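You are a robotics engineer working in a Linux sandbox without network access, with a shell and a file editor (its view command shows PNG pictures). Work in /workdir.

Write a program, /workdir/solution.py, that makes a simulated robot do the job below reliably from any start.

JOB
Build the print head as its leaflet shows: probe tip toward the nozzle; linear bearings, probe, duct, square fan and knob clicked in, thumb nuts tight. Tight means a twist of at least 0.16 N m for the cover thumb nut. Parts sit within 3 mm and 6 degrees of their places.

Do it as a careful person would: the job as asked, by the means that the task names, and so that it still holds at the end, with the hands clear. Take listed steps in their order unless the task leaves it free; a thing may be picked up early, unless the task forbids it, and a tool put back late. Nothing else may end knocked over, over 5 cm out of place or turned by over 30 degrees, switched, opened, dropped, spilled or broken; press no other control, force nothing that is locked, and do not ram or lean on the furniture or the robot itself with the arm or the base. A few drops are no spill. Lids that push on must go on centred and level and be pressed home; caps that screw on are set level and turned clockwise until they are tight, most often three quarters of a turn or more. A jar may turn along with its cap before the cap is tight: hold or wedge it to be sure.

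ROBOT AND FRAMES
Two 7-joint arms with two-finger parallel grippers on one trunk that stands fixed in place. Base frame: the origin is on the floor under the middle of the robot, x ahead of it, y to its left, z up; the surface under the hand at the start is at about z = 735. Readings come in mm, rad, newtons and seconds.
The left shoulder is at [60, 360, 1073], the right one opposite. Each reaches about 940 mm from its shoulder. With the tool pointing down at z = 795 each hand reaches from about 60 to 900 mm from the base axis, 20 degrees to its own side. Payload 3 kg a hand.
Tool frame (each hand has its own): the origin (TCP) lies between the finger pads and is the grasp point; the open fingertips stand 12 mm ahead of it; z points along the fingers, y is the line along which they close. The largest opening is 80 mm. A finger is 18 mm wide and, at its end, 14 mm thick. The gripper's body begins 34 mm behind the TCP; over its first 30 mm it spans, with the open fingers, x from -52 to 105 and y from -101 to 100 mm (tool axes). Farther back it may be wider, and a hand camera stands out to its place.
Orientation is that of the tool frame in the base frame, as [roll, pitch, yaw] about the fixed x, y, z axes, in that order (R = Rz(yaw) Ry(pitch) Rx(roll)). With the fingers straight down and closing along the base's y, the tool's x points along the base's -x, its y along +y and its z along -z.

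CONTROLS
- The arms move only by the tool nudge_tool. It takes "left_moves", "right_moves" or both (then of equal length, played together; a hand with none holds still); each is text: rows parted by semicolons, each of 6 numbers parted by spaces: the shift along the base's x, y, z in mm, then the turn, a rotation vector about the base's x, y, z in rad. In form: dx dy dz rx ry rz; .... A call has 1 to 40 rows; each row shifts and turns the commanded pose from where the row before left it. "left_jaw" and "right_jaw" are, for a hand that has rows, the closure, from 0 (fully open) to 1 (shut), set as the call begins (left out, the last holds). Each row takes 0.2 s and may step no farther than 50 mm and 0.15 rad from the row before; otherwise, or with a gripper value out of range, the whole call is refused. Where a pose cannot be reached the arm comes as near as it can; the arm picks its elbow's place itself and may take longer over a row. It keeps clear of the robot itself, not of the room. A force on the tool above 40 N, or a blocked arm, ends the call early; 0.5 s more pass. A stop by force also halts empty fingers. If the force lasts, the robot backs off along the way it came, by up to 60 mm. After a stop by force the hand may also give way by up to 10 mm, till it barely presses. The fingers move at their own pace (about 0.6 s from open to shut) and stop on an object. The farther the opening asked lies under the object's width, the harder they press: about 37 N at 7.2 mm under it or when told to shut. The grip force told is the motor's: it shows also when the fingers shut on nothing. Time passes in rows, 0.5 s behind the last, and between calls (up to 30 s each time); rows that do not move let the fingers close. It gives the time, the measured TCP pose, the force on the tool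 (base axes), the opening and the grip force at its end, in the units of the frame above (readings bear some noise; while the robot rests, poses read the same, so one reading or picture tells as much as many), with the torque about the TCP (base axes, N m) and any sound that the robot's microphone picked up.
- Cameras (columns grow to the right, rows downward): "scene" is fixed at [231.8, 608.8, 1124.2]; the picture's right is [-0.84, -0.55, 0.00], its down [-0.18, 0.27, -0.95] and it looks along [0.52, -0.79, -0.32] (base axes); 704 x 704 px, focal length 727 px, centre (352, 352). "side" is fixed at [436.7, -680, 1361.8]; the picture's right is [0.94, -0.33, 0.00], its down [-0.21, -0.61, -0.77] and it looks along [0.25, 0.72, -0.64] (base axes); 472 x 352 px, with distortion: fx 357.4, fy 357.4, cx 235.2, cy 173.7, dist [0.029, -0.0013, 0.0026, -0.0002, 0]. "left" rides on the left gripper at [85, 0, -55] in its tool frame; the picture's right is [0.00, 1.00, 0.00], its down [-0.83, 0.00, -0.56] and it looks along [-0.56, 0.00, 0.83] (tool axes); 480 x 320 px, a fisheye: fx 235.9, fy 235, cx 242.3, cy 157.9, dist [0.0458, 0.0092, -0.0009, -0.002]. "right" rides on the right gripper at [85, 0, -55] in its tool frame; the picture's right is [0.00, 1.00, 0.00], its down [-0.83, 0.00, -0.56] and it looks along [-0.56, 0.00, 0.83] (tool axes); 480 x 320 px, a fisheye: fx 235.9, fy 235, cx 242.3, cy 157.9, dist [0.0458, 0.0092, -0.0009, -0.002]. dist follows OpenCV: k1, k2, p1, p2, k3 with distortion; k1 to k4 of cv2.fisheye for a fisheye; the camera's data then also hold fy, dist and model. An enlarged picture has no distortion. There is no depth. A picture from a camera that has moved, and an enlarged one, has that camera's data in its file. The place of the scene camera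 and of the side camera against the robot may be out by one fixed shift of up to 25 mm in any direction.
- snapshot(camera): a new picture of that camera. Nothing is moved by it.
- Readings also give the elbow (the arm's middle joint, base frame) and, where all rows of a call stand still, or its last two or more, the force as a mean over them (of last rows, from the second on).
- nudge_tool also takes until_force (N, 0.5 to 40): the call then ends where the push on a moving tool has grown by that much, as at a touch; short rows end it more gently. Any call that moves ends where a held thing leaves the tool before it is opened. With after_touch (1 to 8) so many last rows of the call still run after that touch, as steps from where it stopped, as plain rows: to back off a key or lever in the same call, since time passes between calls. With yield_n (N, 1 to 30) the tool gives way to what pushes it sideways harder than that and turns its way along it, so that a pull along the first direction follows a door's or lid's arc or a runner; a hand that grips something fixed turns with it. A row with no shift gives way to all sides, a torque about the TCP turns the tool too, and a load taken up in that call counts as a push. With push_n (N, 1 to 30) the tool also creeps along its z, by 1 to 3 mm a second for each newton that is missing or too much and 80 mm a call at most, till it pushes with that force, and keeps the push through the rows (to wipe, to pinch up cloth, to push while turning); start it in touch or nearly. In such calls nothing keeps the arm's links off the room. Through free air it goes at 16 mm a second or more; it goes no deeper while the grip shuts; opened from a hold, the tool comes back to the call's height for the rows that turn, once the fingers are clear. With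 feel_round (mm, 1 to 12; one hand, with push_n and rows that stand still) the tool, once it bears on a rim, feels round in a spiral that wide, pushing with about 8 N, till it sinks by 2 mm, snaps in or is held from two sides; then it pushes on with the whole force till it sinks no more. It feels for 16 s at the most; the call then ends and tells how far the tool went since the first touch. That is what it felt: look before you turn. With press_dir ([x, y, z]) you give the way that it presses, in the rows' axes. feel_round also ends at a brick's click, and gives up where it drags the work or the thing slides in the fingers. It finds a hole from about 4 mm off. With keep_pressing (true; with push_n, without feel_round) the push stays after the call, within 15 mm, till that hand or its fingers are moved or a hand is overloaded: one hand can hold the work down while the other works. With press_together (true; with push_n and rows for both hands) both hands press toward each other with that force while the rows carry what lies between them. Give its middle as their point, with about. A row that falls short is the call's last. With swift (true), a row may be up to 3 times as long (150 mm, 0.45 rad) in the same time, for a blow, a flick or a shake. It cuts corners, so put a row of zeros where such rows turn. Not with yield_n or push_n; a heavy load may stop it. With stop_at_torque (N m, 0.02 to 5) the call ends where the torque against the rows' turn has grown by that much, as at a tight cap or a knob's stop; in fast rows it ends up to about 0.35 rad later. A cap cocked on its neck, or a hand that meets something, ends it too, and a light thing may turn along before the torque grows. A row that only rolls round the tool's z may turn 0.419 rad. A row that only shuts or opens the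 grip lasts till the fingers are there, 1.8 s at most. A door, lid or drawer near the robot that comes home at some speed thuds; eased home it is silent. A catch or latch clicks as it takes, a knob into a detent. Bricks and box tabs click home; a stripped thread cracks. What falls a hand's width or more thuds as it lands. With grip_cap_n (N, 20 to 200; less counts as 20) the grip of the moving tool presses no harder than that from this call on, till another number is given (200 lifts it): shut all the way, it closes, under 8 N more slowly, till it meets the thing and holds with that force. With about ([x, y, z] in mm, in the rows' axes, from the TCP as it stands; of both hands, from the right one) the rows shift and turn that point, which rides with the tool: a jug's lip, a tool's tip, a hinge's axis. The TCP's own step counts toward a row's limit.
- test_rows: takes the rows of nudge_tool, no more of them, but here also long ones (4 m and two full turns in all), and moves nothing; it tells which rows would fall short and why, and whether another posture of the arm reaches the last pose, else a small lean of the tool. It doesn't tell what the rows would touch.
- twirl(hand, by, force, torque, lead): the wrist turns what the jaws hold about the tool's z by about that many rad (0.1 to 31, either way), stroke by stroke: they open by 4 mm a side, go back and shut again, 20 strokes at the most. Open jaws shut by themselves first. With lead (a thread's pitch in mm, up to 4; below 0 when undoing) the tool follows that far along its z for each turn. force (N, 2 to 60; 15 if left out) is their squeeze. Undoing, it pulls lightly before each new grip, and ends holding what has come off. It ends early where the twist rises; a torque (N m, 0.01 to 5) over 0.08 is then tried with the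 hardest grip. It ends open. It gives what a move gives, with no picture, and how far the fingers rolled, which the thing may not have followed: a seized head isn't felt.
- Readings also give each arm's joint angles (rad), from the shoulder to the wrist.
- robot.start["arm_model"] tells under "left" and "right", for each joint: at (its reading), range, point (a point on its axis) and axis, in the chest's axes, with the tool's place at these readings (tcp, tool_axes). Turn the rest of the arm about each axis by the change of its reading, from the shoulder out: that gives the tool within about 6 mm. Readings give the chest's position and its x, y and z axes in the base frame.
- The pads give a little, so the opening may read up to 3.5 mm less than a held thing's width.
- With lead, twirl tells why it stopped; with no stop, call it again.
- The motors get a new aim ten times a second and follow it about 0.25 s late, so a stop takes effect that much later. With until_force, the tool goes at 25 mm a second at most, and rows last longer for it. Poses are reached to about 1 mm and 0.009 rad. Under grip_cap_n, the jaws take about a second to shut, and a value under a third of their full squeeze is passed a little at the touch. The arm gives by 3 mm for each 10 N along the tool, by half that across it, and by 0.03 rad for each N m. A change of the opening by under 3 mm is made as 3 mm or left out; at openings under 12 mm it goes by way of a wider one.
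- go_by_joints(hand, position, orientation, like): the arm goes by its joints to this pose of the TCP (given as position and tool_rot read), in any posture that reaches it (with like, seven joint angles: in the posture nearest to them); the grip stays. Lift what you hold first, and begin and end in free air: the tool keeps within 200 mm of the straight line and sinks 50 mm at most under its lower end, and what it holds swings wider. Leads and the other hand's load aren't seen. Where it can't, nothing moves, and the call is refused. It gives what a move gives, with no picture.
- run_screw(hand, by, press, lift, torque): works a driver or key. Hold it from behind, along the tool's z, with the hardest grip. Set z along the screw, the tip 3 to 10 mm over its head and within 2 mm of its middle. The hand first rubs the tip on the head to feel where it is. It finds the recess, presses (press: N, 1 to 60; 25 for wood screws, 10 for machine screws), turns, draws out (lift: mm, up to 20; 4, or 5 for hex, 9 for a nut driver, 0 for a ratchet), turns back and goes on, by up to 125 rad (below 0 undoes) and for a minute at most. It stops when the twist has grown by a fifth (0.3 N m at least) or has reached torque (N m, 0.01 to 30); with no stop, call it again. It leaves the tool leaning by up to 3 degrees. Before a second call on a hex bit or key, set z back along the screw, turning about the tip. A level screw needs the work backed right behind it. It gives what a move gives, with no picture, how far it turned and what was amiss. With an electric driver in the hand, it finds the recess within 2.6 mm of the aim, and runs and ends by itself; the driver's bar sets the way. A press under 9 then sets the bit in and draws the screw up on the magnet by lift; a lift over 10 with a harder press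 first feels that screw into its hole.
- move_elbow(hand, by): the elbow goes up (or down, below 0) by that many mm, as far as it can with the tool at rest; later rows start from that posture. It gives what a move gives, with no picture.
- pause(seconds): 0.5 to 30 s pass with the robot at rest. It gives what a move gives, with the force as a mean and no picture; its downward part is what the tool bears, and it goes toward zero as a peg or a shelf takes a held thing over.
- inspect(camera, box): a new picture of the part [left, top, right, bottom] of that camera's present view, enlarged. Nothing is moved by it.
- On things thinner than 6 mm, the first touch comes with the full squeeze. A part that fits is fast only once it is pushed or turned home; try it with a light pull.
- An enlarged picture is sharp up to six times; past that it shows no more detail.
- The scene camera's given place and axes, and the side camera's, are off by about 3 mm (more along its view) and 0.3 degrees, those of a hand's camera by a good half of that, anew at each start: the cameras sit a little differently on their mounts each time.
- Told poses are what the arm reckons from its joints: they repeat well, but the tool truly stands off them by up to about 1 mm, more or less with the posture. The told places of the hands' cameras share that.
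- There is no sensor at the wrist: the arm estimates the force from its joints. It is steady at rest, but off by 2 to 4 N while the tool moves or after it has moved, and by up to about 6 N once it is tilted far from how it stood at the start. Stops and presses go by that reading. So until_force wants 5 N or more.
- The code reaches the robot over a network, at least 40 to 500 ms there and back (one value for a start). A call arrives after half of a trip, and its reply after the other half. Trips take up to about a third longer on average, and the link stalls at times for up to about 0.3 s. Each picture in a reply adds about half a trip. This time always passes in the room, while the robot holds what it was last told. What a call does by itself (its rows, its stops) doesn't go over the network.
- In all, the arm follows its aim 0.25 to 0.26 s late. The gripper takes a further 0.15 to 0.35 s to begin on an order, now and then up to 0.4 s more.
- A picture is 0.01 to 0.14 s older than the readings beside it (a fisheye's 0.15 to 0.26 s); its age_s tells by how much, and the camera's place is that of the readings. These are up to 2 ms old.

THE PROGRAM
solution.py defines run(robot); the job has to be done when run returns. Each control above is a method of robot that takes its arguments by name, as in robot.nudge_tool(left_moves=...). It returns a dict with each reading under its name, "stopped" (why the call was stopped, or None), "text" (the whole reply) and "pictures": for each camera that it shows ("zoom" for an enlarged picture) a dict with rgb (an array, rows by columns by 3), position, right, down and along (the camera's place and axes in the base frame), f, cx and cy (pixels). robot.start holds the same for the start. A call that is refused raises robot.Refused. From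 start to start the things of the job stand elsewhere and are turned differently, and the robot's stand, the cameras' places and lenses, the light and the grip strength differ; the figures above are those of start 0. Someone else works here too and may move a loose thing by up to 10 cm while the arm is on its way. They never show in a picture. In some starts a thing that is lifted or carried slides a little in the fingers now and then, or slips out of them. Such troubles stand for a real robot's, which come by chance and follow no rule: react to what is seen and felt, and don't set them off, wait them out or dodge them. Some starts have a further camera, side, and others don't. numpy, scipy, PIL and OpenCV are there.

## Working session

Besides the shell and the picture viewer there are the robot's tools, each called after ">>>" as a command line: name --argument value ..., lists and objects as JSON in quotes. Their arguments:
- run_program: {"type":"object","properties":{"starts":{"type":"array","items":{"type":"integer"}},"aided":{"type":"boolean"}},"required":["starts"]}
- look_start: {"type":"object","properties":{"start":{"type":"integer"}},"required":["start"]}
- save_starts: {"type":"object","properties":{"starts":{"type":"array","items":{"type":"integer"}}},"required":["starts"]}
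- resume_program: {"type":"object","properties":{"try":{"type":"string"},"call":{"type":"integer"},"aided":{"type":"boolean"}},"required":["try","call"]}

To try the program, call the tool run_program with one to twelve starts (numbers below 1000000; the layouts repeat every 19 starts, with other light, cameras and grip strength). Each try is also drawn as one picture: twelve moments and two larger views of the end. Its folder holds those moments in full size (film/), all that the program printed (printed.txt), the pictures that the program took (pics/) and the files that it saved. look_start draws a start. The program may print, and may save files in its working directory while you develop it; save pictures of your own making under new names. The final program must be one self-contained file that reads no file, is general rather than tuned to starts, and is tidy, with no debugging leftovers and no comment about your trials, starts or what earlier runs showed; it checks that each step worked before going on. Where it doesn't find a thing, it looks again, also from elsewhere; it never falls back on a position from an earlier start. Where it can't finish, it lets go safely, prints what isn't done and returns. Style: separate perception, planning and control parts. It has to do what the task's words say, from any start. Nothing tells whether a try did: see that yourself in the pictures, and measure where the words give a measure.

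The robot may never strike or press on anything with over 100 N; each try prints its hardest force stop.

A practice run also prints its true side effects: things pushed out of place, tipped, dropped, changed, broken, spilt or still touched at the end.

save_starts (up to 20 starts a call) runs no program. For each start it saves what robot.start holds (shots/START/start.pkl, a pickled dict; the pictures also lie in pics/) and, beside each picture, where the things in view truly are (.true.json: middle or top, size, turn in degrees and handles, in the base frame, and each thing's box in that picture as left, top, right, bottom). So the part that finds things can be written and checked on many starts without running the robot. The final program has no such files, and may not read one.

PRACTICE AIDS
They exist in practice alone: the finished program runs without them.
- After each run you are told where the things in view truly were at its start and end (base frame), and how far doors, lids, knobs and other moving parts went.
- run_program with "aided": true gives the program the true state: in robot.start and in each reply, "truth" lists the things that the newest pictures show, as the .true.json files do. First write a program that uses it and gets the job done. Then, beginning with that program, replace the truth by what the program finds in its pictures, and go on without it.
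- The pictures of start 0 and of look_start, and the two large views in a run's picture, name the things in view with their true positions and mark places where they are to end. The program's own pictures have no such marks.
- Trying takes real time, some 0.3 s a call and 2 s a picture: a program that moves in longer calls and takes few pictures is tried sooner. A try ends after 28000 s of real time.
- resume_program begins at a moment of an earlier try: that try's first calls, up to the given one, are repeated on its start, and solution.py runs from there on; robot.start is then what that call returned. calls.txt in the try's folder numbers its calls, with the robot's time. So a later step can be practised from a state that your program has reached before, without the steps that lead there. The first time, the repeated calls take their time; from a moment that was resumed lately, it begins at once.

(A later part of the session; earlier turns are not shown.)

>>> run_program --starts '[57,58,59,60,61,62,63,64,65,66,67,68]'

```text
start 57: the program ran to its end; ended at 1323 s after 828 calls; force stops 0; side effects: none; picture: runs/032_start57/film.png
truly, at the start (base frame, mm): head carriage middle [772.0, -65.0, 767.0], turned -89.0 degrees; extruder motor middle [667.0, 136.0, 763.0], turned -133.0 degrees; extruder body middle [540.0, 48.0, 744.0], turned 159.0 degrees; drive gear middle [651.0, 78.0, 742.0], turned 97.0 degrees; idler wheel middle [573.0, 120.0, 740.0], turned 176.0 degrees; extruder cover middle [802.0, 243.0, 738.0], turned 32.0 degrees; hot end middle [536.0, -344.0, 743.0], turned -14.0 degrees; round blower middle [720.0, -281.0, 742.0], turned 45.0 degrees; cover thumb nut middle [651.0, -151.0, 741.0], turned 43.0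 degrees; cover thumb nut middle [647.0, 243.0, 741.0], turned 88.0 degrees; feed knob middle [732.0, 81.0, 740.0], turned 45.0 degrees; square fan middle [716.0, -191.0, 740.0], turned 3.0 degrees; air duct middle [623.0, -67.0, 746.0], turned -86.0 degrees; bed probe middle [614.0, -318.0, 741.0], turned 33.0 degrees; linear bearing middle [625.0, -3.0, 742.0], turned -132.0 degrees; linear bearing middle [501.0, -62.0, 742.0], turned -1.0 degrees
truly, at the end (base frame, mm): head carriage middle [683.0, 8.0, 767.0], turned 165.0 degrees; extruder motor middle [685.0, -16.0, 769.0], turned 75.0 degrees; extruder body middle [685.0, -16.0, 774.0], turned 165.0 degrees; drive gear middle [685.0, -16.0, 774.0], turned 3.0 degrees; idler wheel middle [702.0, -20.0, 776.0], turned 175.0 degrees; extruder cover middle [685.0, -16.0, 786.0], turned 165.0 degrees; hot end middle [707.0, 35.0, 773.0], turned 165.0 degrees; round blower middle [657.0, 47.0, 748.0], turned 165.0 degrees; cover thumb nut middle [644.0, -5.0, 796.0], turned 4.0 degrees; cover thumb nut middle [726.0, -26.0, 796.0], turned -33.0 degrees; feed knob middle [685.0, -16.0, 796.0], turned 25.0 degrees; square fan middle [703.0, 23.0, 787.0], turned 76.0 degrees; air duct middle [687.0, 75.0, 753.0], turned 165.0 degrees; bed probe middle [741.0, 30.0, 755.0], turned 165.0 degrees; linear bearing middle [704.0, -63.0, 748.0], turned 165.0 degrees; linear bearing middle [646.0, -48.0, 748.0], turned -15.0 degrees
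185 Trying again: the bearing slid in the fingers
253 Trying again: the blower is not where it was seen
303 Trying again: the right hand stopped in row 2 (right hand): the held thing left the tool; the commanded pose is now the measured one
342 Trying again: the hot end did not go in as it was held
749 Trying again: the fingers missed the knob
828 The print head is built.
real 2353 cpu 193

start 58: the program ran to its end; ended at 880 s after 622 calls; force stops 0; side effects: none; picture: runs/032_start58/film.png
truly, at the start (base frame, mm): head carriage middle [554.0, 3.0, 767.0], turned -166.0 degrees; extruder motor middle [562.0, 244.0, 763.0], turned 95.0 degrees; extruder body middle [725.0, 222.0, 744.0], turned 79.0 degrees; drive gear middle [675.0, -88.0, 742.0], turned -151.0 degrees; idler wheel middle [401.0, 45.0, 740.0], turned -19.0 degrees; extruder cover middle [444.0, 239.0, 738.0], turned 77.0 degrees; hot end middle [683.0, 86.0, 743.0], turned 16.0 degrees; round blower middle [636.0, -209.0, 742.0], turned -4.0 degrees; cover thumb nut middle [528.0, -123.0, 741.0], turned -118.0 degrees; cover thumb nut middle [436.0, -54.0, 741.0], turned -180.0 degrees; feed knob middle [619.0, 186.0, 740.0], turned -78.0 degrees; square fan middle [737.0, -208.0, 740.0], turned -74.0 degrees; air duct middle [624.0, -124.0, 746.0], turned -65.0 degrees; bed probe middle [570.0, -300.0, 741.0], turned -56.0 degrees; linear bearing middle [591.0, 125.0, 742.0], turned 124.0 degrees; linear bearing middle [741.0, 3.0, 742.0], turned 92.0 degrees
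truly, at the end (base frame, mm): head carriage middle [588.0, 29.0, 767.0], turned 168.0 degrees; extruder motor middle [592.0, 6.0, 769.0], turned 78.0 degrees; extruder body middle [592.0, 6.0, 774.0], turned 168.0 degrees; drive gear middle [592.0, 5.0, 774.0], turned 108.0 degrees; idler wheel middle [608.0, 3.0, 776.0], turned -40.0 degrees; extruder cover middle [591.0, 6.0, 786.0], turned -11.0 degrees; hot end middle [610.0, 58.0, 773.0], turned 168.0 degrees; round blower middle [560.0, 66.0, 748.0], turned 169.0 degrees; cover thumb nut middle [550.0, 14.0, 796.0], turned -141.0 degrees; cover thumb nut middle [633.0, -3.0, 796.0], turned -175.0 degrees; feed knob middle [592.0, 6.0, 796.0], turned -139.0 degrees; square fan middle [608.0, 45.0, 787.0], turned -11.0 degrees; air duct middle [589.0, 96.0, 753.0], turned 169.0 degrees; bed probe middle [645.0, 54.0, 755.0], turned 169.0 degrees; linear bearing middle [554.0, -29.0, 748.0], turned 168.0 degrees; linear bearing middle [613.0, -41.0, 748.0], turned -12.0 degrees
86 Trying again: the probe slid in the fingers
622 The print head is built.
real 1610 cpu 70

start 59: the program ran to its end; ended at 1033 s after 709 calls; force stops 0; side effects: none; picture: runs/032_start59/film.png
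truly, at the start (base frame, mm): head carriage middle [598.0, -91.0, 767.0], turned -89.0 degrees; extruder motor middle [720.0, -14.0, 763.0], turned 89.0 degrees; extruder body middle [601.0, 177.0, 744.0], turned 67.0 degrees; drive gear middle [416.0, 71.0, 742.0], turned -76.0 degrees; idler wheel middle [504.0, 12.0, 740.0], turned 134.0 degrees; extruder cover middle [442.0, 149.0, 738.0], turned 80.0 degrees; hot end middle [629.0, -227.0, 743.0], turned 47.0 degrees; round blower middle [588.0, -426.0, 742.0], turned -90.0 degrees; cover thumb nut middle [430.0, -48.0, 741.0], turned 96.0 degrees; cover thumb nut middle [568.0, 10.0, 741.0], turned 116.0 degrees; feed knob middle [487.0, -50.0, 740.0], turned -3.0 degrees; square fan middle [743.0, -259.0, 740.0], turned 139.0 degrees; air duct middle [544.0, -256.0, 746.0], turned -65.0 degrees; bed probe middle [630.0, -282.0, 741.0], turned -83.0 degrees; linear bearing middle [397.0, -392.0, 742.0], turned 20.0 degrees; linear bearing middle [397.0, -183.0, 743.0], turned 70.0 degrees
truly, at the end (base frame, mm): head carriage middle [616.0, -70.0, 767.0], turned -113.0 degrees; extruder motor middle [640.0, -71.0, 769.0], turned -23.0 degrees; extruder body middle [640.0, -71.0, 774.0], turned -113.0 degrees; drive gear middle [640.0, -71.0, 774.0], turned -107.0 degrees; idler wheel middle [646.0, -55.0, 776.0], turned 142.0 degrees; extruder cover middle [639.0, -71.0, 786.0], turned 67.0 degrees; hot end middle [592.0, -43.0, 773.0], turned -113.0 degrees; round blower middle [574.0, -90.0, 748.0], turned -113.0 degrees; cover thumb nut middle [656.0, -33.0, 796.0], turned 84.0 degrees; cover thumb nut middle [623.0, -110.0, 796.0], turned 114.0 degrees; feed knob middle [640.0, -71.0, 796.0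], turned -57.0 degrees; square fan middle [604.0, -47.0, 787.0], turned -23.0 degrees; air duct middle [551.0, -56.0, 753.0], turned -114.0 degrees; bed probe middle [603.0, -9.0, 755.0], turned -113.0 degrees; linear bearing middle [665.0, -115.0, 748.0], turned 66.0 degrees; linear bearing middle [689.0, -60.0, 748.0], turned 67.0 degrees
138 Trying again: the bearing slid in the fingers
682 Trying again: the square fan slid in the fingers
709 The print head is built.
real 1877 cpu 78

start 60: the program ran to its end; ended at 1210 s after 655 calls; force stops 1, the hardest at 40 N; side effects: none; picture: runs/032_start60/film.png
truly, at the start (base frame, mm): head carriage middle [512.0, -9.0, 767.0], turned -9.0 degrees; extruder motor middle [706.0, 107.0, 763.0], turned 159.0 degrees; extruder body middle [643.0, 238.0, 744.0], turned -82.0 degrees; drive gear middle [461.0, 212.0, 742.0], turned 27.0 degrees; idler wheel middle [550.0, -150.0, 740.0], turned -160.0 degrees; extruder cover middle [527.0, 197.0, 738.0], turned 119.0 degrees; hot end middle [676.0, 18.0, 743.0], turned -3.0 degrees; round blower middle [611.0, -307.0, 742.0], turned -21.0 degrees; cover thumb nut middle [391.0, 206.0, 741.0], turned 53.0 degrees; cover thumb nut middle [369.0, -69.0, 741.0], turned -125.0 degrees; feed knob middle [396.0, -123.0, 740.0], turned -140.0 degrees; square fan middle [696.0, -165.0, 740.0], turned 27.0 degrees; air duct middle [488.0, -207.0, 746.0], turned -70.0 degrees; bed probe middle [511.0, -343.0, 741.0], turned -164.0 degrees; linear bearing middle [627.0, -106.0, 742.0], turned -108.0 degrees; linear bearing middle [387.0, 63.0, 742.0], turned 145.0 degrees
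truly, at the end (base frame, mm): head carriage middle [510.0, -10.0, 767.0], turned -52.0 degrees; extruder motor middle [522.0, 10.0, 769.0], turned 38.0 degrees; extruder body middle [522.0, 10.0, 774.0], turned -52.0 degrees; drive gear middle [522.0, 9.0, 774.0], turned -36.0 degrees; idler wheel middle [511.0, 23.0, 776.0], turned 165.0 degrees; extruder cover middle [522.0, 10.0, 786.0], turned 128.0 degrees; hot end middle [474.0, -19.0, 773.0], turned -51.0 degrees; round blower middle [507.0, -57.0, 748.0], turned -52.0 degrees; cover thumb nut middle [496.0, 42.0, 796.0], turned 44.0 degrees; cover thumb nut middle [548.0, -24.0, 796.0], turned 44.0 degrees; feed knob middle [522.0, 10.0, 796.0], turned 130.0 degrees; square fan middle [484.0, -10.0, 787.0], turned 38.0 degrees; air duct middle [466.0, -62.0, 753.0], turned -52.0 degrees; bed probe middle [450.0, 7.0, 755.0], turned -52.0 degrees; linear bearing middle [573.0, 11.0, 748.0], turned -52.0 degrees; linear bearing middle [536.0, 58.0, 748.0], turned 128.0 degrees
655 The print head is built.
real 2202 cpu 69

start 61: the program ran to its end; ended at 926 s after 672 calls; force stops 0; side effects: none; picture: runs/032_start61/film.png
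truly, at the start (base frame, mm): head carriage middle [484.0, -4.0, 767.0], turned -93.0 degrees; extruder motor middle [507.0, 172.0, 763.0], turned 69.0 degrees; extruder body middle [516.0, 261.0, 744.0], turned 164.0 degrees; drive gear middle [560.0, 123.0, 742.0], turned 178.0 degrees; idler wheel middle [354.0, 19.0, 740.0], turned 5.0 degrees; extruder cover middle [378.0, 221.0, 738.0], turned -46.0 degrees; hot end middle [622.0, -9.0, 743.0], turned 104.0 degrees; round blower middle [583.0, -194.0, 742.0], turned 97.0 degrees; cover thumb nut middle [607.0, 188.0, 741.0], turned 125.0 degrees; cover thumb nut middle [603.0, 77.0, 741.0], turned 120.0 degrees; feed knob middle [362.0, -314.0, 740.0], turned 47.0 degrees; square fan middle [504.0, -288.0, 740.0], turned 157.0 degrees; air duct middle [444.0, -146.0, 746.0], turned -62.0 degrees; bed probe middle [341.0, -84.0, 741.0], turned -109.0 degrees; linear bearing middle [298.0, -254.0, 742.0], turned -5.0 degrees; linear bearing middle [303.0, 30.0, 742.0], turned -54.0 degrees
truly, at the end (base frame, mm): head carriage middle [495.0, -4.0, 767.0], turned -130.0 degrees; extruder motor middle [517.0, -11.0, 769.0], turned 50.0 degrees; extruder body middle [517.0, -11.0, 774.0], turned -130.0 degrees; drive gear middle [517.0, -11.0, 774.0], turned 128.0 degrees; extruder cover middle [516.0, -11.0, 786.0], turned -130.0 degrees; hot end middle [479.0, 29.0, 773.0], turned -129.0 degrees; round blower middle [448.0, -11.0, 748.0], turned -130.0 degrees; cover thumb nut middle [543.0, 21.0, 796.0], turned 58.0 degrees; cover thumb nut middle [490.0, -44.0, 796.0], turned 94.0 degrees; feed knob middle [517.0, -11.0, 796.0], turned -103.0 degrees; square fan middle [489.0, 21.0, 787.0], turned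 -130.0 degrees; air duct middle [436.0, 28.0, 753.0], turned -130.0 degrees; bed probe middle [500.0, 58.0, 755.0], turned -130.0 degrees; linear bearing middle [567.0, -15.0, 748.0], turned -130.0 degrees; linear bearing middle [529.0, -61.0, 748.0], turned 50.0 degrees; cradle cheek middle [345.0, -600.0, 739.0], turned -87.0 degrees
612 Trying again: the square fan slid in the fingers
672 The print head is built.
real 1713 cpu 71

start 62: the program ran to its end; ended at 987 s after 721 calls; force stops 1, the hardest at 40 N; side effects: none; picture: runs/032_start62/film.png
truly, at the start (base frame, mm): head carriage middle [542.0, 83.0, 767.0], turned -99.0 degrees; extruder motor middle [629.0, 269.0, 763.0], turned 138.0 degrees; extruder body middle [535.0, 238.0, 744.0], turned 107.0 degrees; drive gear middle [367.0, -10.0, 742.0], turned 65.0 degrees; idler wheel middle [641.0, -26.0, 740.0], turned -12.0 degrees; extruder cover middle [412.0, 294.0, 738.0], turned -60.0 degrees; hot end middle [507.0, -46.0, 743.0], turned 53.0 degrees; round blower middle [615.0, -79.0, 742.0], turned -83.0 degrees; cover thumb nut middle [388.0, 160.0, 741.0], turned 94.0 degrees; cover thumb nut middle [395.0, 36.0, 741.0], turned -117.0 degrees; feed knob middle [347.0, 132.0, 740.0], turned 97.0 degrees; square fan middle [560.0, -235.0, 740.0], turned 172.0 degrees; air duct middle [501.0, -114.0, 746.0], turned -70.0 degrees; bed probe middle [507.0, -196.0, 741.0], turned -177.0 degrees; linear bearing middle [634.0, -142.0, 742.0], turned 70.0 degrees; linear bearing middle [335.0, -60.0, 742.0], turned -25.0 degrees
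truly, at the end (base frame, mm): head carriage middle [562.0, 85.0, 767.0], turned -134.0 degrees; extruder motor middle [584.0, 75.0, 769.0], turned 136.0 degrees; extruder body middle [583.0, 75.0, 774.0], turned -133.0 degrees; drive gear middle [584.0, 75.0, 774.0], turned 91.0 degrees; idler wheel middle [595.0, 87.0, 776.0], turned 74.0 degrees; extruder cover middle [583.0, 75.0, 786.0], turned 47.0 degrees; hot end middle [549.0, 119.0, 773.0], turned -133.0 degrees; round blower middle [515.0, 81.0, 748.0], turned -134.0 degrees; cover thumb nut middle [612.0, 106.0, 796.0], turned 106.0 degrees; cover thumb nut middle [554.0, 45.0, 796.0], turned -134.0 degrees; feed knob middle [584.0, 75.0, 796.0], turned 92.0 degrees; square fan middle [558.0, 110.0, 787.0], turned -134.0 degrees; air duct middle [505.0, 121.0, 753.0], turned -133.0 degrees; bed probe middle [571.0, 146.0, 755.0], turned -134.0 degrees; linear bearing middle [633.0, 69.0, 748.0], turned 47.0 degrees; linear bearing middle [592.0, 25.0, 748.0], turned 46.0 degrees
600 Trying again: the knob is not where it was seen
721 The print head is built.
real 1804 cpu 74

start 63: the program ran to its end; ended at 1001 s after 701 calls; force stops 0; side effects: none; picture: runs/032_start63/film.png
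truly, at the start (base frame, mm): head carriage middle [596.0, -30.0, 767.0], turned 108.0 degrees; extruder motor middle [401.0, 284.0, 763.0], turned 152.0 degrees; extruder body middle [502.0, 293.0, 744.0], turned 96.0 degrees; drive gear middle [387.0, 139.0, 742.0], turned -90.0 degrees; idler wheel middle [434.0, 79.0, 740.0], turned 5.0 degrees; extruder cover middle [632.0, 158.0, 738.0], turned -28.0 degrees; hot end middle [752.0, -239.0, 743.0], turned 37.0 degrees; round blower middle [383.0, -22.0, 742.0], turned -102.0 degrees; cover thumb nut middle [589.0, 297.0, 741.0], turned 49.0 degrees; cover thumb nut middle [455.0, 192.0, 741.0], turned -27.0 degrees; feed knob middle [359.0, 63.0, 740.0], turned 175.0 degrees; square fan middle [500.0, -246.0, 740.0], turned -70.0 degrees; air duct middle [460.0, -72.0, 746.0], turned -89.0 degrees; bed probe middle [675.0, -294.0, 741.0], turned -29.0 degrees; linear bearing middle [536.0, 85.0, 742.0], turned 81.0 degrees; linear bearing middle [456.0, 130.0, 742.0], turned 24.0 degrees
truly, at the end (base frame, mm): head carriage middle [654.0, -67.0, 767.0], turned 51.0 degrees; extruder motor middle [632.0, -59.0, 769.0], turned -129.0 degrees; extruder body middle [632.0, -59.0, 774.0], turned 51.0 degrees; drive gear middle [632.0, -59.0, 774.0], turned 121.0 degrees; idler wheel middle [622.0, -72.0, 776.0], turned 41.0 degrees; extruder cover middle [632.0, -59.0, 786.0], turned -128.0 degrees; hot end middle [670.0, -100.0, 773.0], turned 51.0 degrees; round blower middle [700.0, -59.0, 748.0], turned 51.0 degrees; cover thumb nut middle [658.0, -26.0, 796.0], turned -63.0 degrees; cover thumb nut middle [606.0, -92.0, 796.0], turned 89.0 degrees; feed knob middle [632.0, -59.0, 796.0], turned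 17.0 degrees; square fan middle [660.0, -92.0, 787.0], turned -129.0 degrees; air duct middle [714.0, -98.0, 753.0], turned 50.0 degrees; bed probe middle [650.0, -129.0, 755.0], turned 51.0 degrees; linear bearing middle [619.0, -10.0, 748.0], turned -129.0 degrees; linear bearing middle [581.0, -57.0, 748.0], turned -128.0 degrees
130 Trying again: the bearing is not where it was seen
701 The print head is built.
real 1817 cpu 106

start 64: the program ran to its end; ended at 1003 s after 656 calls; force stops 1, the hardest at 40 N; side effects: none; picture: runs/032_start64/film.png
truly, at the start (base frame, mm): head carriage middle [480.0, -29.0, 767.0], turned 5.0 degrees; extruder motor middle [641.0, 36.0, 763.0], turned 63.0 degrees; extruder body middle [700.0, 138.0, 744.0], turned -121.0 degrees; drive gear middle [654.0, -24.0, 742.0], turned -126.0 degrees; idler wheel middle [596.0, -259.0, 740.0], turned -28.0 degrees; extruder cover middle [423.0, 143.0, 738.0], turned -48.0 degrees; hot end middle [447.0, -417.0, 743.0], turned 6.0 degrees; round blower middle [441.0, -291.0, 742.0], turned -79.0 degrees; cover thumb nut middle [601.0, -53.0, 741.0], turned 171.0 degrees; cover thumb nut middle [346.0, 105.0, 741.0], turned -29.0 degrees; feed knob middle [476.0, -142.0, 740.0], turned -179.0 degrees; square fan middle [514.0, -217.0, 740.0], turned -54.0 degrees; air duct middle [334.0, -147.0, 746.0], turned -111.0 degrees; bed probe middle [304.0, -56.0, 741.0], turned 1.0 degrees; linear bearing middle [283.0, -345.0, 742.0], turned 88.0 degrees; linear bearing middle [432.0, -361.0, 742.0], turned 177.0 degrees
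truly, at the end (base frame, mm): head carriage middle [483.0, -27.0, 767.0], turned -12.0 degrees; extruder motor middle [480.0, -4.0, 769.0], turned 78.0 degrees; extruder body middle [480.0, -4.0, 774.0], turned -12.0 degrees; drive gear middle [480.0, -4.0, 774.0], turned 31.0 degrees; idler wheel middle [463.0, -1.0, 776.0], turned -42.0 degrees; extruder cover middle [480.0, -3.0, 786.0], turned 168.0 degrees; hot end middle [461.0, -56.0, 773.0], turned -12.0 degrees; round blower middle [511.0, -65.0, 748.0], turned -12.0 degrees; cover thumb nut middle [439.0, 5.0, 796.0], turned 113.0 degrees; cover thumb nut middle [521.0, -13.0, 796.0], turned 144.0 degrees; feed knob middle [480.0, -4.0, 796.0], turned 159.0 degrees; square fan middle [463.0, -43.0, 787.0], turned -12.0 degrees; air duct middle [482.0, -94.0, 753.0], turned -12.0 degrees; bed probe middle [426.0, -51.0, 755.0], turned 166.0 degrees; linear bearing middle [459.0, 43.0, 748.0], turned 168.0 degrees; linear bearing middle [518.0, 30.0, 748.0], turned 168.0 degrees
77 Trying again: the probe is not where it was seen
136 Trying again: the bearing slid in the fingers
656 The print head is built.
real 1758 cpu 71

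start 65: the program ran to its end; ended at 945 s after 628 calls; force stops 1, the hardest at 40 N; side effects: none; picture: runs/032_start65/film.png
truly, at the start (base frame, mm): head carriage middle [492.0, 32.0, 767.0], turned 6.0 degrees; extruder motor middle [667.0, 165.0, 763.0], turned -27.0 degrees; extruder body middle [530.0, 231.0, 744.0], turned -141.0 degrees; drive gear middle [377.0, 263.0, 742.0], turned 9.0 degrees; idler wheel middle [411.0, 170.0, 740.0], turned 147.0 degrees; extruder cover middle [332.0, -6.0, 738.0], turned -38.0 degrees; hot end middle [575.0, -181.0, 743.0], turned -165.0 degrees; round blower middle [550.0, -296.0, 742.0], turned 45.0 degrees; cover thumb nut middle [448.0, 268.0, 741.0], turned 119.0 degrees; cover thumb nut middle [382.0, -79.0, 741.0], turned 166.0 degrees; feed knob middle [298.0, -215.0, 740.0], turned -56.0 degrees; square fan middle [389.0, -324.0, 740.0], turned -143.0 degrees; air duct middle [476.0, -186.0, 746.0], turned -88.0 degrees; bed probe middle [285.0, -154.0, 741.0], turned 125.0 degrees; linear bearing middle [676.0, -121.0, 742.0], turned 143.0 degrees; linear bearing middle [474.0, -347.0, 742.0], turned 147.0 degrees
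truly, at the end (base frame, mm): head carriage middle [504.0, 40.0, 767.0], turned -37.0 degrees; extruder motor middle [511.0, 62.0, 769.0], turned -127.0 degrees; extruder body middle [511.0, 62.0, 774.0], turned -37.0 degrees; drive gear middle [511.0, 62.0, 774.0], turned -17.0 degrees; idler wheel middle [497.0, 72.0, 776.0], turned 85.0 degrees; extruder cover middle [511.0, 62.0, 786.0], turned 143.0 degrees; hot end middle [472.0, 23.0, 773.0], turned -37.0 degrees; round blower middle [514.0, -6.0, 748.0], turned -37.0 degrees; cover thumb nut middle [545.0, 37.0, 796.0], turned -32.0 degrees; cover thumb nut middle [477.0, 87.0, 796.0], turned 65.0 degrees; feed knob middle [511.0, 62.0, 796.0], turned 167.0 degrees; square fan middle [479.0, 33.0, 787.0], turned 143.0 degrees; air duct middle [475.0, -21.0, 753.0], turned -37.0 degrees; bed probe middle [442.0, 41.0, 755.0], turned -37.0 degrees; linear bearing middle [511.0, 113.0, 748.0], turned 143.0 degrees; linear bearing middle [559.0, 77.0, 748.0], turned 143.0 degrees
101 Trying again: something is in the way over the bearing
628 The print head is built.
real 1747 cpu 69

start 66: the program ran to its end; ended at 968 s after 689 calls; force stops 0; side effects: none; picture: runs/032_start66/film.png
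truly, at the start (base frame, mm): head carriage middle [530.0, -11.0, 767.0], turned -66.0 degrees; extruder motor middle [644.0, -148.0, 763.0], turned -85.0 degrees; extruder body middle [603.0, 153.0, 744.0], turned 6.0 degrees; drive gear middle [477.0, 113.0, 742.0], turned -135.0 degrees; idler wheel middle [483.0, 165.0, 740.0], turned -141.0 degrees; extruder cover middle [398.0, 189.0, 738.0], turned -121.0 degrees; hot end middle [496.0, -177.0, 743.0], turned 18.0 degrees; round blower middle [526.0, -320.0, 742.0], turned 64.0 degrees; cover thumb nut middle [380.0, 74.0, 741.0], turned -1.0 degrees; cover thumb nut middle [460.0, -339.0, 741.0], turned -127.0 degrees; feed knob middle [327.0, 145.0, 740.0], turned -30.0 degrees; square fan middle [585.0, -222.0, 740.0], turned 178.0 degrees; air duct middle [431.0, -178.0, 746.0], turned -101.0 degrees; bed probe middle [497.0, -256.0, 741.0], turned 70.0 degrees; linear bearing middle [298.0, -92.0, 742.0], turned 50.0 degrees; linear bearing middle [392.0, -395.0, 742.0], turned -106.0 degrees
truly, at the end (base frame, mm): head carriage middle [532.0, 12.0, 767.0], turned -81.0 degrees; extruder motor middle [553.0, 24.0, 769.0], turned 9.0 degrees; extruder body middle [552.0, 24.0, 774.0], turned -81.0 degrees; drive gear middle [553.0, 24.0, 774.0], turned -115.0 degrees; idler wheel middle [550.0, 41.0, 776.0], turned -113.0 degrees; extruder cover middle [552.0, 24.0, 786.0], turned -81.0 degrees; hot end middle [497.0, 23.0, 773.0], turned -81.0 degrees; round blower middle [507.0, -27.0, 748.0], turned -81.0 degrees; cover thumb nut middle [546.0, 65.0, 796.0], turned -62.0 degrees; cover thumb nut middle [559.0, -18.0, 796.0], turned 109.0 degrees; feed knob middle [553.0, 24.0, 796.0], turned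 59.0 degrees; square fan middle [510.0, 25.0, 787.0], turned -171.0 degrees; air duct middle [469.0, -11.0, 753.0], turned -81.0 degrees; bed probe middle [488.0, 57.0, 755.0], turned -82.0 degrees; linear bearing middle [598.0, 1.0, 748.0], turned -81.0 degrees; linear bearing middle [588.0, 60.0, 748.0], turned -81.0 degrees
417 Trying again: the thumb nut slid in the fingers
689 The print head is built.
real 1749 cpu 86

start 67: the program ran to its end; ended at 945 s after 618 calls; force stops 1, the hardest at 40 N; side effects: none; picture: runs/032_start67/film.png
truly, at the start (base frame, mm): head carriage middle [521.0, -99.0, 767.0], turned -93.0 degrees; extruder motor middle [593.0, -244.0, 763.0], turned -173.0 degrees; extruder body middle [415.0, 64.0, 744.0], turned -20.0 degrees; drive gear middle [387.0, -77.0, 742.0], turned -4.0 degrees; idler wheel middle [674.0, -8.0, 740.0], turned 165.0 degrees; extruder cover middle [600.0, 56.0, 738.0], turned -165.0 degrees; hot end middle [489.0, -355.0, 743.0], turned -166.0 degrees; round blower middle [415.0, -419.0, 742.0], turned -69.0 degrees; cover thumb nut middle [451.0, 162.0, 741.0], turned 138.0 degrees; cover thumb nut middle [378.0, 139.0, 741.0], turned 141.0 degrees; feed knob middle [665.0, -123.0, 740.0], turned 81.0 degrees; square fan middle [675.0, -297.0, 740.0], turned 151.0 degrees; air duct middle [470.0, -238.0, 746.0], turned -82.0 degrees; bed probe middle [356.0, -197.0, 741.0], turned -54.0 degrees; linear bearing middle [355.0, -110.0, 742.0], turned -97.0 degrees; linear bearing middle [554.0, -434.0, 742.0], turned -16.0 degrees
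truly, at the end (base frame, mm): head carriage middle [528.0, -98.0, 767.0], turned -123.0 degrees; extruder motor middle [551.0, -104.0, 769.0], turned 147.0 degrees; extruder body middle [550.0, -104.0, 774.0], turned -123.0 degrees; drive gear middle [551.0, -104.0, 774.0], turned -112.0 degrees; idler wheel middle [560.0, -90.0, 776.0], turned 106.0 degrees; extruder cover middle [550.0, -104.0, 786.0], turned -123.0 degrees; hot end middle [508.0, -67.0, 773.0], turned -123.0 degrees; round blower middle [482.0, -110.0, 748.0], turned -123.0 degrees; cover thumb nut middle [527.0, -139.0, 796.0], turned 1.0 degrees; cover thumb nut middle [573.0, -68.0, 796.0], turned 175.0 degrees; feed knob middle [551.0, -104.0, 796.0], turned -3.0 degrees; square fan middle [520.0, -74.0, 787.0], turned -33.0 degrees; air duct middle [465.0, -73.0, 753.0], turned -123.0 degrees; bed probe middle [525.0, -36.0, 755.0], turned -123.0 degrees; linear bearing middle [601.0, -101.0, 748.0], turned 57.0 degrees; linear bearing middle [568.0, -151.0, 748.0], turned 56.0 degrees
618 The print head is built.
real 1717 cpu 71

start 68: the program ran to its end; ended at 940 s after 641 calls; force stops 0; side effects: none; picture: runs/032_start68/film.png
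truly, at the start (base frame, mm): head carriage middle [605.0, 84.0, 767.0], turned -1.0 degrees; extruder motor middle [451.0, 348.0, 763.0], turned -152.0 degrees; extruder body middle [558.0, 268.0, 744.0], turned -100.0 degrees; drive gear middle [376.0, 311.0, 742.0], turned -165.0 degrees; idler wheel middle [653.0, 258.0, 740.0], turned -170.0 degrees; extruder cover middle [460.0, 268.0, 738.0], turned 172.0 degrees; hot end middle [511.0, -93.0, 743.0], turned 179.0 degrees; round blower middle [370.0, 110.0, 742.0], turned -166.0 degrees; cover thumb nut middle [444.0, 117.0, 741.0], turned 26.0 degrees; cover thumb nut middle [361.0, 195.0, 741.0], turned 147.0 degrees; feed knob middle [418.0, 205.0, 740.0], turned 37.0 degrees; square fan middle [443.0, -197.0, 740.0], turned 5.0 degrees; air duct middle [494.0, 4.0, 746.0], turned -97.0 degrees; bed probe middle [434.0, 47.0, 741.0], turned 31.0 degrees; linear bearing middle [339.0, 265.0, 742.0], turned -164.0 degrees; linear bearing middle [369.0, 11.0, 742.0], turned -121.0 degrees
truly, at the end (base frame, mm): head carriage middle [621.0, 87.0, 767.0], turned -36.0 degrees; extruder motor middle [627.0, 109.0, 769.0], turned 54.0 degrees; extruder body middle [627.0, 110.0, 774.0], turned -36.0 degrees; drive gear middle [627.0, 109.0, 774.0], turned 159.0 degrees; idler wheel middle [613.0, 120.0, 776.0], turned 116.0 degrees; extruder cover middle [627.0, 110.0, 786.0], turned 144.0 degrees; hot end middle [588.0, 70.0, 773.0], turned -35.0 degrees; round blower middle [631.0, 42.0, 748.0], turned -36.0 degrees; cover thumb nut middle [593.0, 134.0, 796.0], turned -81.0 degrees; cover thumb nut middle [661.0, 85.0, 796.0], turned -126.0 degrees; feed knob middle [627.0, 109.0, 796.0], turned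 60.0 degrees; square fan middle [596.0, 80.0, 787.0], turned -36.0 degrees; air duct middle [593.0, 26.0, 753.0], turned -35.0 degrees; bed probe middle [558.0, 88.0, 755.0], turned -36.0 degrees; linear bearing middle [626.0, 161.0, 748.0], turned -35.0 degrees; linear bearing middle [675.0, 126.0, 748.0], turned 144.0 degrees
641 The print head is built.
real 1753 cpu 72
```

```bash
cd /workdir; ls; ls runs | tail -15; grep -H "passed its limit" runs/032_*/calls2.txt | cut -c1-260
```

```text
__pycache__
data
dev
pics
runs
shots
solution.py
src
src_025
src_026
src_027
src_032
start0
030_start8
031_start4
031_start8
032_start57
032_start58
032_start59
032_start60
032_start61
032_start62
032_start63
032_start64
032_start65
032_start66
032_start67
032_start68
runs/032_start60/calls2.txt:612 t1128 nudge r {'l_force': 10, 't_moves': 6} [395.6, -123.9, 747.6] F [0.0, 2.2, -0.6] Mz -0.13 w 37.7 0.1 q [ 0.9  0.4 -0.2 -2.1] | stopped in row 6 (right hand): the force on the tool passed its limit at 40 N (the readings are 
runs/032_start62/calls2.txt:326 t490 nudge l {'l_force': 10, 't_moves': 4} [416.9, 286.6, 749.5] F [0.5, 0.4, -0.6] Mz -0.01 w 45.9 0.0 q [ 0.8  0.4 -0.5 -0.7] | stopped in row 4 (left hand): the force on the tool passed its limit at 40 N (the readings are fro
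runs/032_start64/calls2.txt:361 t589 nudge l {'l_force': 10, 't_moves': 5} [427.5, 136.9, 747.4] F [-3.3, 2.9, 7.4] Mz -0.09 w 45.7 0.1 q [0.2 0.5 0.2 0.2] | stopped in row 5 (left hand): the force on the tool passed its limit at 40 N (the readings are from af
runs/032_start65/calls2.txt:586 t877 nudge r {'l_force': 10, 't_moves': 6} [298.3, -215.4, 749.3] F [-0.1, -0.3, -0.1] Mz -0.04 w 38.1 0.0 q [ 1.1  0.3 -0.4 -3.4] | stopped in row 6 (right hand): the force on the tool passed its limit at 40 N (the readings are
runs/032_start67/calls2.txt:115 t191 nudge r {'l_force': 32.0, 't_moves': 21} [589.0, -64.1, 760.1] F [-1.1, -1.7, 2.0] Mz 0.13 w 23.1 32.6 q [ 0.9  0.7 -0.4  0.3] | heard: snap stopped in row 16 (right hand): the force on the tool passed its limit at 40 N (th
```

```bash
cd /workdir; wc src/*.py; cat dev/build.sh; cat dev/lg.sh; cat dev/cl.py; cat dev/x_log.py
```

```text
   226   1165   9405 src/10_geometry.py
   254   1799  12541 src/20_kit.py
   306   1972  15895 src/30_view.py
   283   1902  14783 src/32_find.py
    74    377   3289 src/34_bench.py
    94    735   5525 src/40_reach.py
   325   2200  17694 src/42_plan.py
   171    775   7679 src/50_arm.py
   163    817   7840 src/55_hands.py
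   467   2350  22628 src/60_build.py
  2363  14092 117279 total
#!/bin/bash
# usage: build.sh [extra dev files...]   (no args = clean final program)
cd /workdir; cat src/*.py "$@" > solution.py; python3 -m py_compile solution.py && cat src/*.py > dev/lib.py
#!/bin/bash
awk -v a=$2 -v b=$3 '$1>=a && $1<=b' /workdir/runs/$1/log.txt | grep -v "${4:- sight }" | cut -c1-140
import re,sys
f=sys.argv[1]; lo,hi=map(int,sys.argv[2:4])
for l in open('/workdir/runs/%s/calls2.txt'%f):
    if lo<=int(l.split()[0])<=hi:
        l=re.sub(r" q \[.*?\] \|",'',l.strip()); l=l.replace("'",'').replace('t_moves: ','n').replace('ght_jaw','j').replace('eft_jaw','j').replace('nudge ','').replace(',','').replace(': ',':')
        print(l[:int(sys.argv[4]) if len(sys.argv)>4 else 150])


import pickle,time,sys,traceback,io
np.set_printoptions(precision=1,suppress=True,linewidth=200)
LOG=[]; SPY=None; FLOG=open('log.txt','w')
NAMES={'bed probe':'probe','linear bearing':'bearing','air duct':'duct','round blower':'blower','extruder motor':'motor','extruder cover':'cover','cover thumb nut':'thumb nut','feed knob':'knob','head carriage':'carriage'}
KIND={k.name:k for k in KINDS+(CARRIAGE,)}
_print=print
def say(*a): _print(SPY.n,*a,file=FLOG,flush=True)
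def print(*a,**k):
    if k: return _print(*a,**k)
    _print(SPY.n,*[str(x)[:170] for x in a]); say('!!',*a)
def true_pose(e):
    k=KIND[NAMES.get(e['name'],e['name'])]
    return k,level_pose(*e['centre'],np.radians(e['yaw']))@pose(-k.shape.middle)
class Spy:
    def __init__(s,r): s.r=r; s.start=r.start; s.Refused=r.Refused; s.n=0; s.f=open('calls2.txt','w')
    def __getattr__(s,name):
        def call(**k):
            try: o=getattr(s.r,name)(**k)
            finally: s.n+=1
            for p in (o.get('pictures') or {}).values(): p['n']=s.n
            side='left' if 'left_moves' in k or k.get('hand')=='left' else 'right'
            if f'{side}_position' in o:
                kk={a[-7:]:(b.count(';')+1 if 'moves' in a else round(float(b),2) if isinstance(b,float) else b) for a,b in k.items()}
                extra=[l for l in o['text'].split('\n') if not l.startswith(('left_','right_','time_s','chest','stops so far')) and 'joints allow' not in l]
                print(s.n,'t%.0f'%o['time_s'],name[:5],side[0],kk,o[side+'_position'],'F',o[side+'_force'],'Mz',o[side+'_moment'][2],'w',o[side+'_grip_width'],o[side+'_gripper_force'],'q',np.array(o[side+'_joint angles'])[[0,1,2,6]],'|',' '.join(extra).replace(': the force on the tool changed by as much as was asked; the commanded pose now lies on the row\'s line, as far along as the tool got','')[:400],file=s.f,flush=True)
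            else: print(s.n,name,k.get('camera'),file=s.f,flush=True)
            return o
        return call
_vinit=View.__init__
def _init(self,picture,*a,**k):
    _vinit(self,picture,*a,**k); self.meta={q:v for q,v in picture.items() if q!='rgb'}
View.__init__=_init
def d6(A,B):
    D=inverse(A)@B; return '%s%s'%(D[:3,3],np.degrees(turn_between(np.eye(4),D)))
def plain(x):
    if isinstance(x,View): return dict(view=x.meta,err=inverse(x.told)@x.camera,told=x.told,blockers=plain(x.blockers),usual=x.usual_table)
    if isinstance(x,Shape): return ('shape',next((q.name for q in KIND.values() if q.shape is x),None) or (len(x.solids)>20 and 'head') or int(round(2*abs(x.corners[:,1][x.corners[:,2]>11]).min())))
    if isinstance(x,Kind): return ('kind',x.name)
    if isinstance(x,Grip): return ('grip',vars(x))
    if isinstance(x,Seat): return ('seat',SEATS.index(x))
    if isinstance(x,Sighting): return ('sighting',x.kind.name,x.pose.copy(),x.score,x.views)
    if isinstance(x,Bench): return ('bench',x.carriage,plain(x.seated),plain(x.loose),x.clutter,x.ground)
    if isinstance(x,(list,tuple)): return [plain(y) for y in x]
    return x
DEPTH=[0]
def record(name,tell):
    f=globals()[name]
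    def g(*a):
        if DEPTH[0]: return f(*a)
        args=plain(a); DEPTH[0]+=1
        try: r=f(*a); t=tell(r,*a)
        finally: DEPTH[0]-=1
        LOG.append((SPY.n,name,args,plain(r)))
        if t: say(name,t)
        return r
    globals()[name]=g
record('sightings',lambda r,v,k:None)
record('sight',lambda r,v,k,*a:'%s %.2f %s'%(k.name,r.score,r.middle))
record('sight_carriage',lambda r,*a:'%.2f %s'%(r.score,r.pose[:3,3]))
record('calibrate',lambda r,*a:'%s %s'%(d6(np.eye(4),r[0]),r[1][:3,3]))
record('fit_lying',lambda r,vs,k,T,*a:'%s %.2f'%(d6(T,r),score(vs[-1],k.shape,r)))
record('fit_closely',lambda r,h,l,k,T:'%s %.2f %.2f'%(d6(T,r),score(h,k.shape,r),score(l,k.shape,r)))
record('strange_spots',lambda r,*a:str(r))
record('sight_fallen',lambda r,vs,k,sp:'%s %.2f %s tilt %.0f'%(k.name,r.score,r.middle,np.degrees(tilt_of(r.pose))))
record('fit_flat',lambda r,vs,sh,T,*a:'%s %.2f'%(d6(T,r),score(vs[-1],sh,r)))
record('fit_swivelled',lambda r,v,sh,T,*a:'%s %.2f'%(d6(T,r),score(v,sh,r)))
record('fit_held',lambda r,v,k,g,tool,held,*a:'%s %.2f'%(d6(np.eye(4),r[0]@inverse(held)),r[1]))
record('fit_seated',lambda r,vs,k,T,*a:'%s %.2f'%(d6(T,r.pose),r.score))
record('offset_along',lambda r,*a:'%.2f'%r)
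record('clutter_in',lambda r,*a:len(r))
def trace(name,tell,after=None):
    f=getattr(Builder,name)
    def g(self,*a):
        if tell: say('>',name,tell(self,*a))
        r=f(self,*a)
        if after: say('<',name,after(self,r))
        return r
    setattr(Builder,name,g)
def _mount(b,seat):
    LOG.append((SPY.n,'mount',plain([seat,b.bench]),{s:(a.mount_error,a.usual_table,a.aim,a.mount) for s,a in b.arms.items()}))
    pickle.dump(LOG,open('log.pkl','wb')); return '======== '+seat.kind.name
trace('mount',_mount)
trace('take',lambda b,p,c:'%s %s %.2f v%d %s g%d f%d lean %.2f play %d cost %.1f'%(p.kind.name,p.middle,p.score,p.views,c.side,p.kind.grips.index(c.hold.grip),c.hold.flipped,c.hold.lean,c.take.play,c.cost),lambda b,r:b.arm.opening)
trace('rescue',lambda b,p:p.kind.name,lambda b,r:'')
trace('lay_down',lambda b,T,s:T[:3,3]); trace('press',lambda b,s:'',lambda b,r:b.arm.sounds)
trace('turn_nut',None,lambda b,r:'%.2f %.2f push %.1f'%(b.turned,r,(b.arm.tool-b.arm.aim)[2,3])); trace('screw',lambda b,s:'',lambda b,r:r)
_resc=Planner.rescue
def _rs(self,part):
    LOG.append((SPY.n,'rescue',plain([part,self.bench]),None)); w=_resc(self,part); put=w and w.put
    if w: say('way',w.side,w.take[:3,3],'lean %.2f > %.2f open %.0f cost %.1f tilt after %.0f'%(np.arcsin(w.take[2,0]),np.arcsin(put[2,0]),w.opening,w.cost,np.degrees(part.kind.tilt((put@w.held)[2,:3]))),put[:3,3])
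    return w
Planner.rescue=_rs
_lower=Arm.lower
def _lw(self,goal,force,*a):
    r=_lower(self,goal,force,*a); say('lower',force,r,(self.tool-goal)[:3,3],self.sounds); return r
Arm.lower=_lw
_run=run
def run(robot):
    global SPY
    SPY=Spy(robot); t0=time.time()
    try: _run(SPY)
    except Exception: traceback.print_exc(file=sys.stdout)
    pickle.dump(LOG,open('log.pkl','wb')); _print('real %.0f cpu %.0f'%(time.time()-t0,time.process_time()))
```

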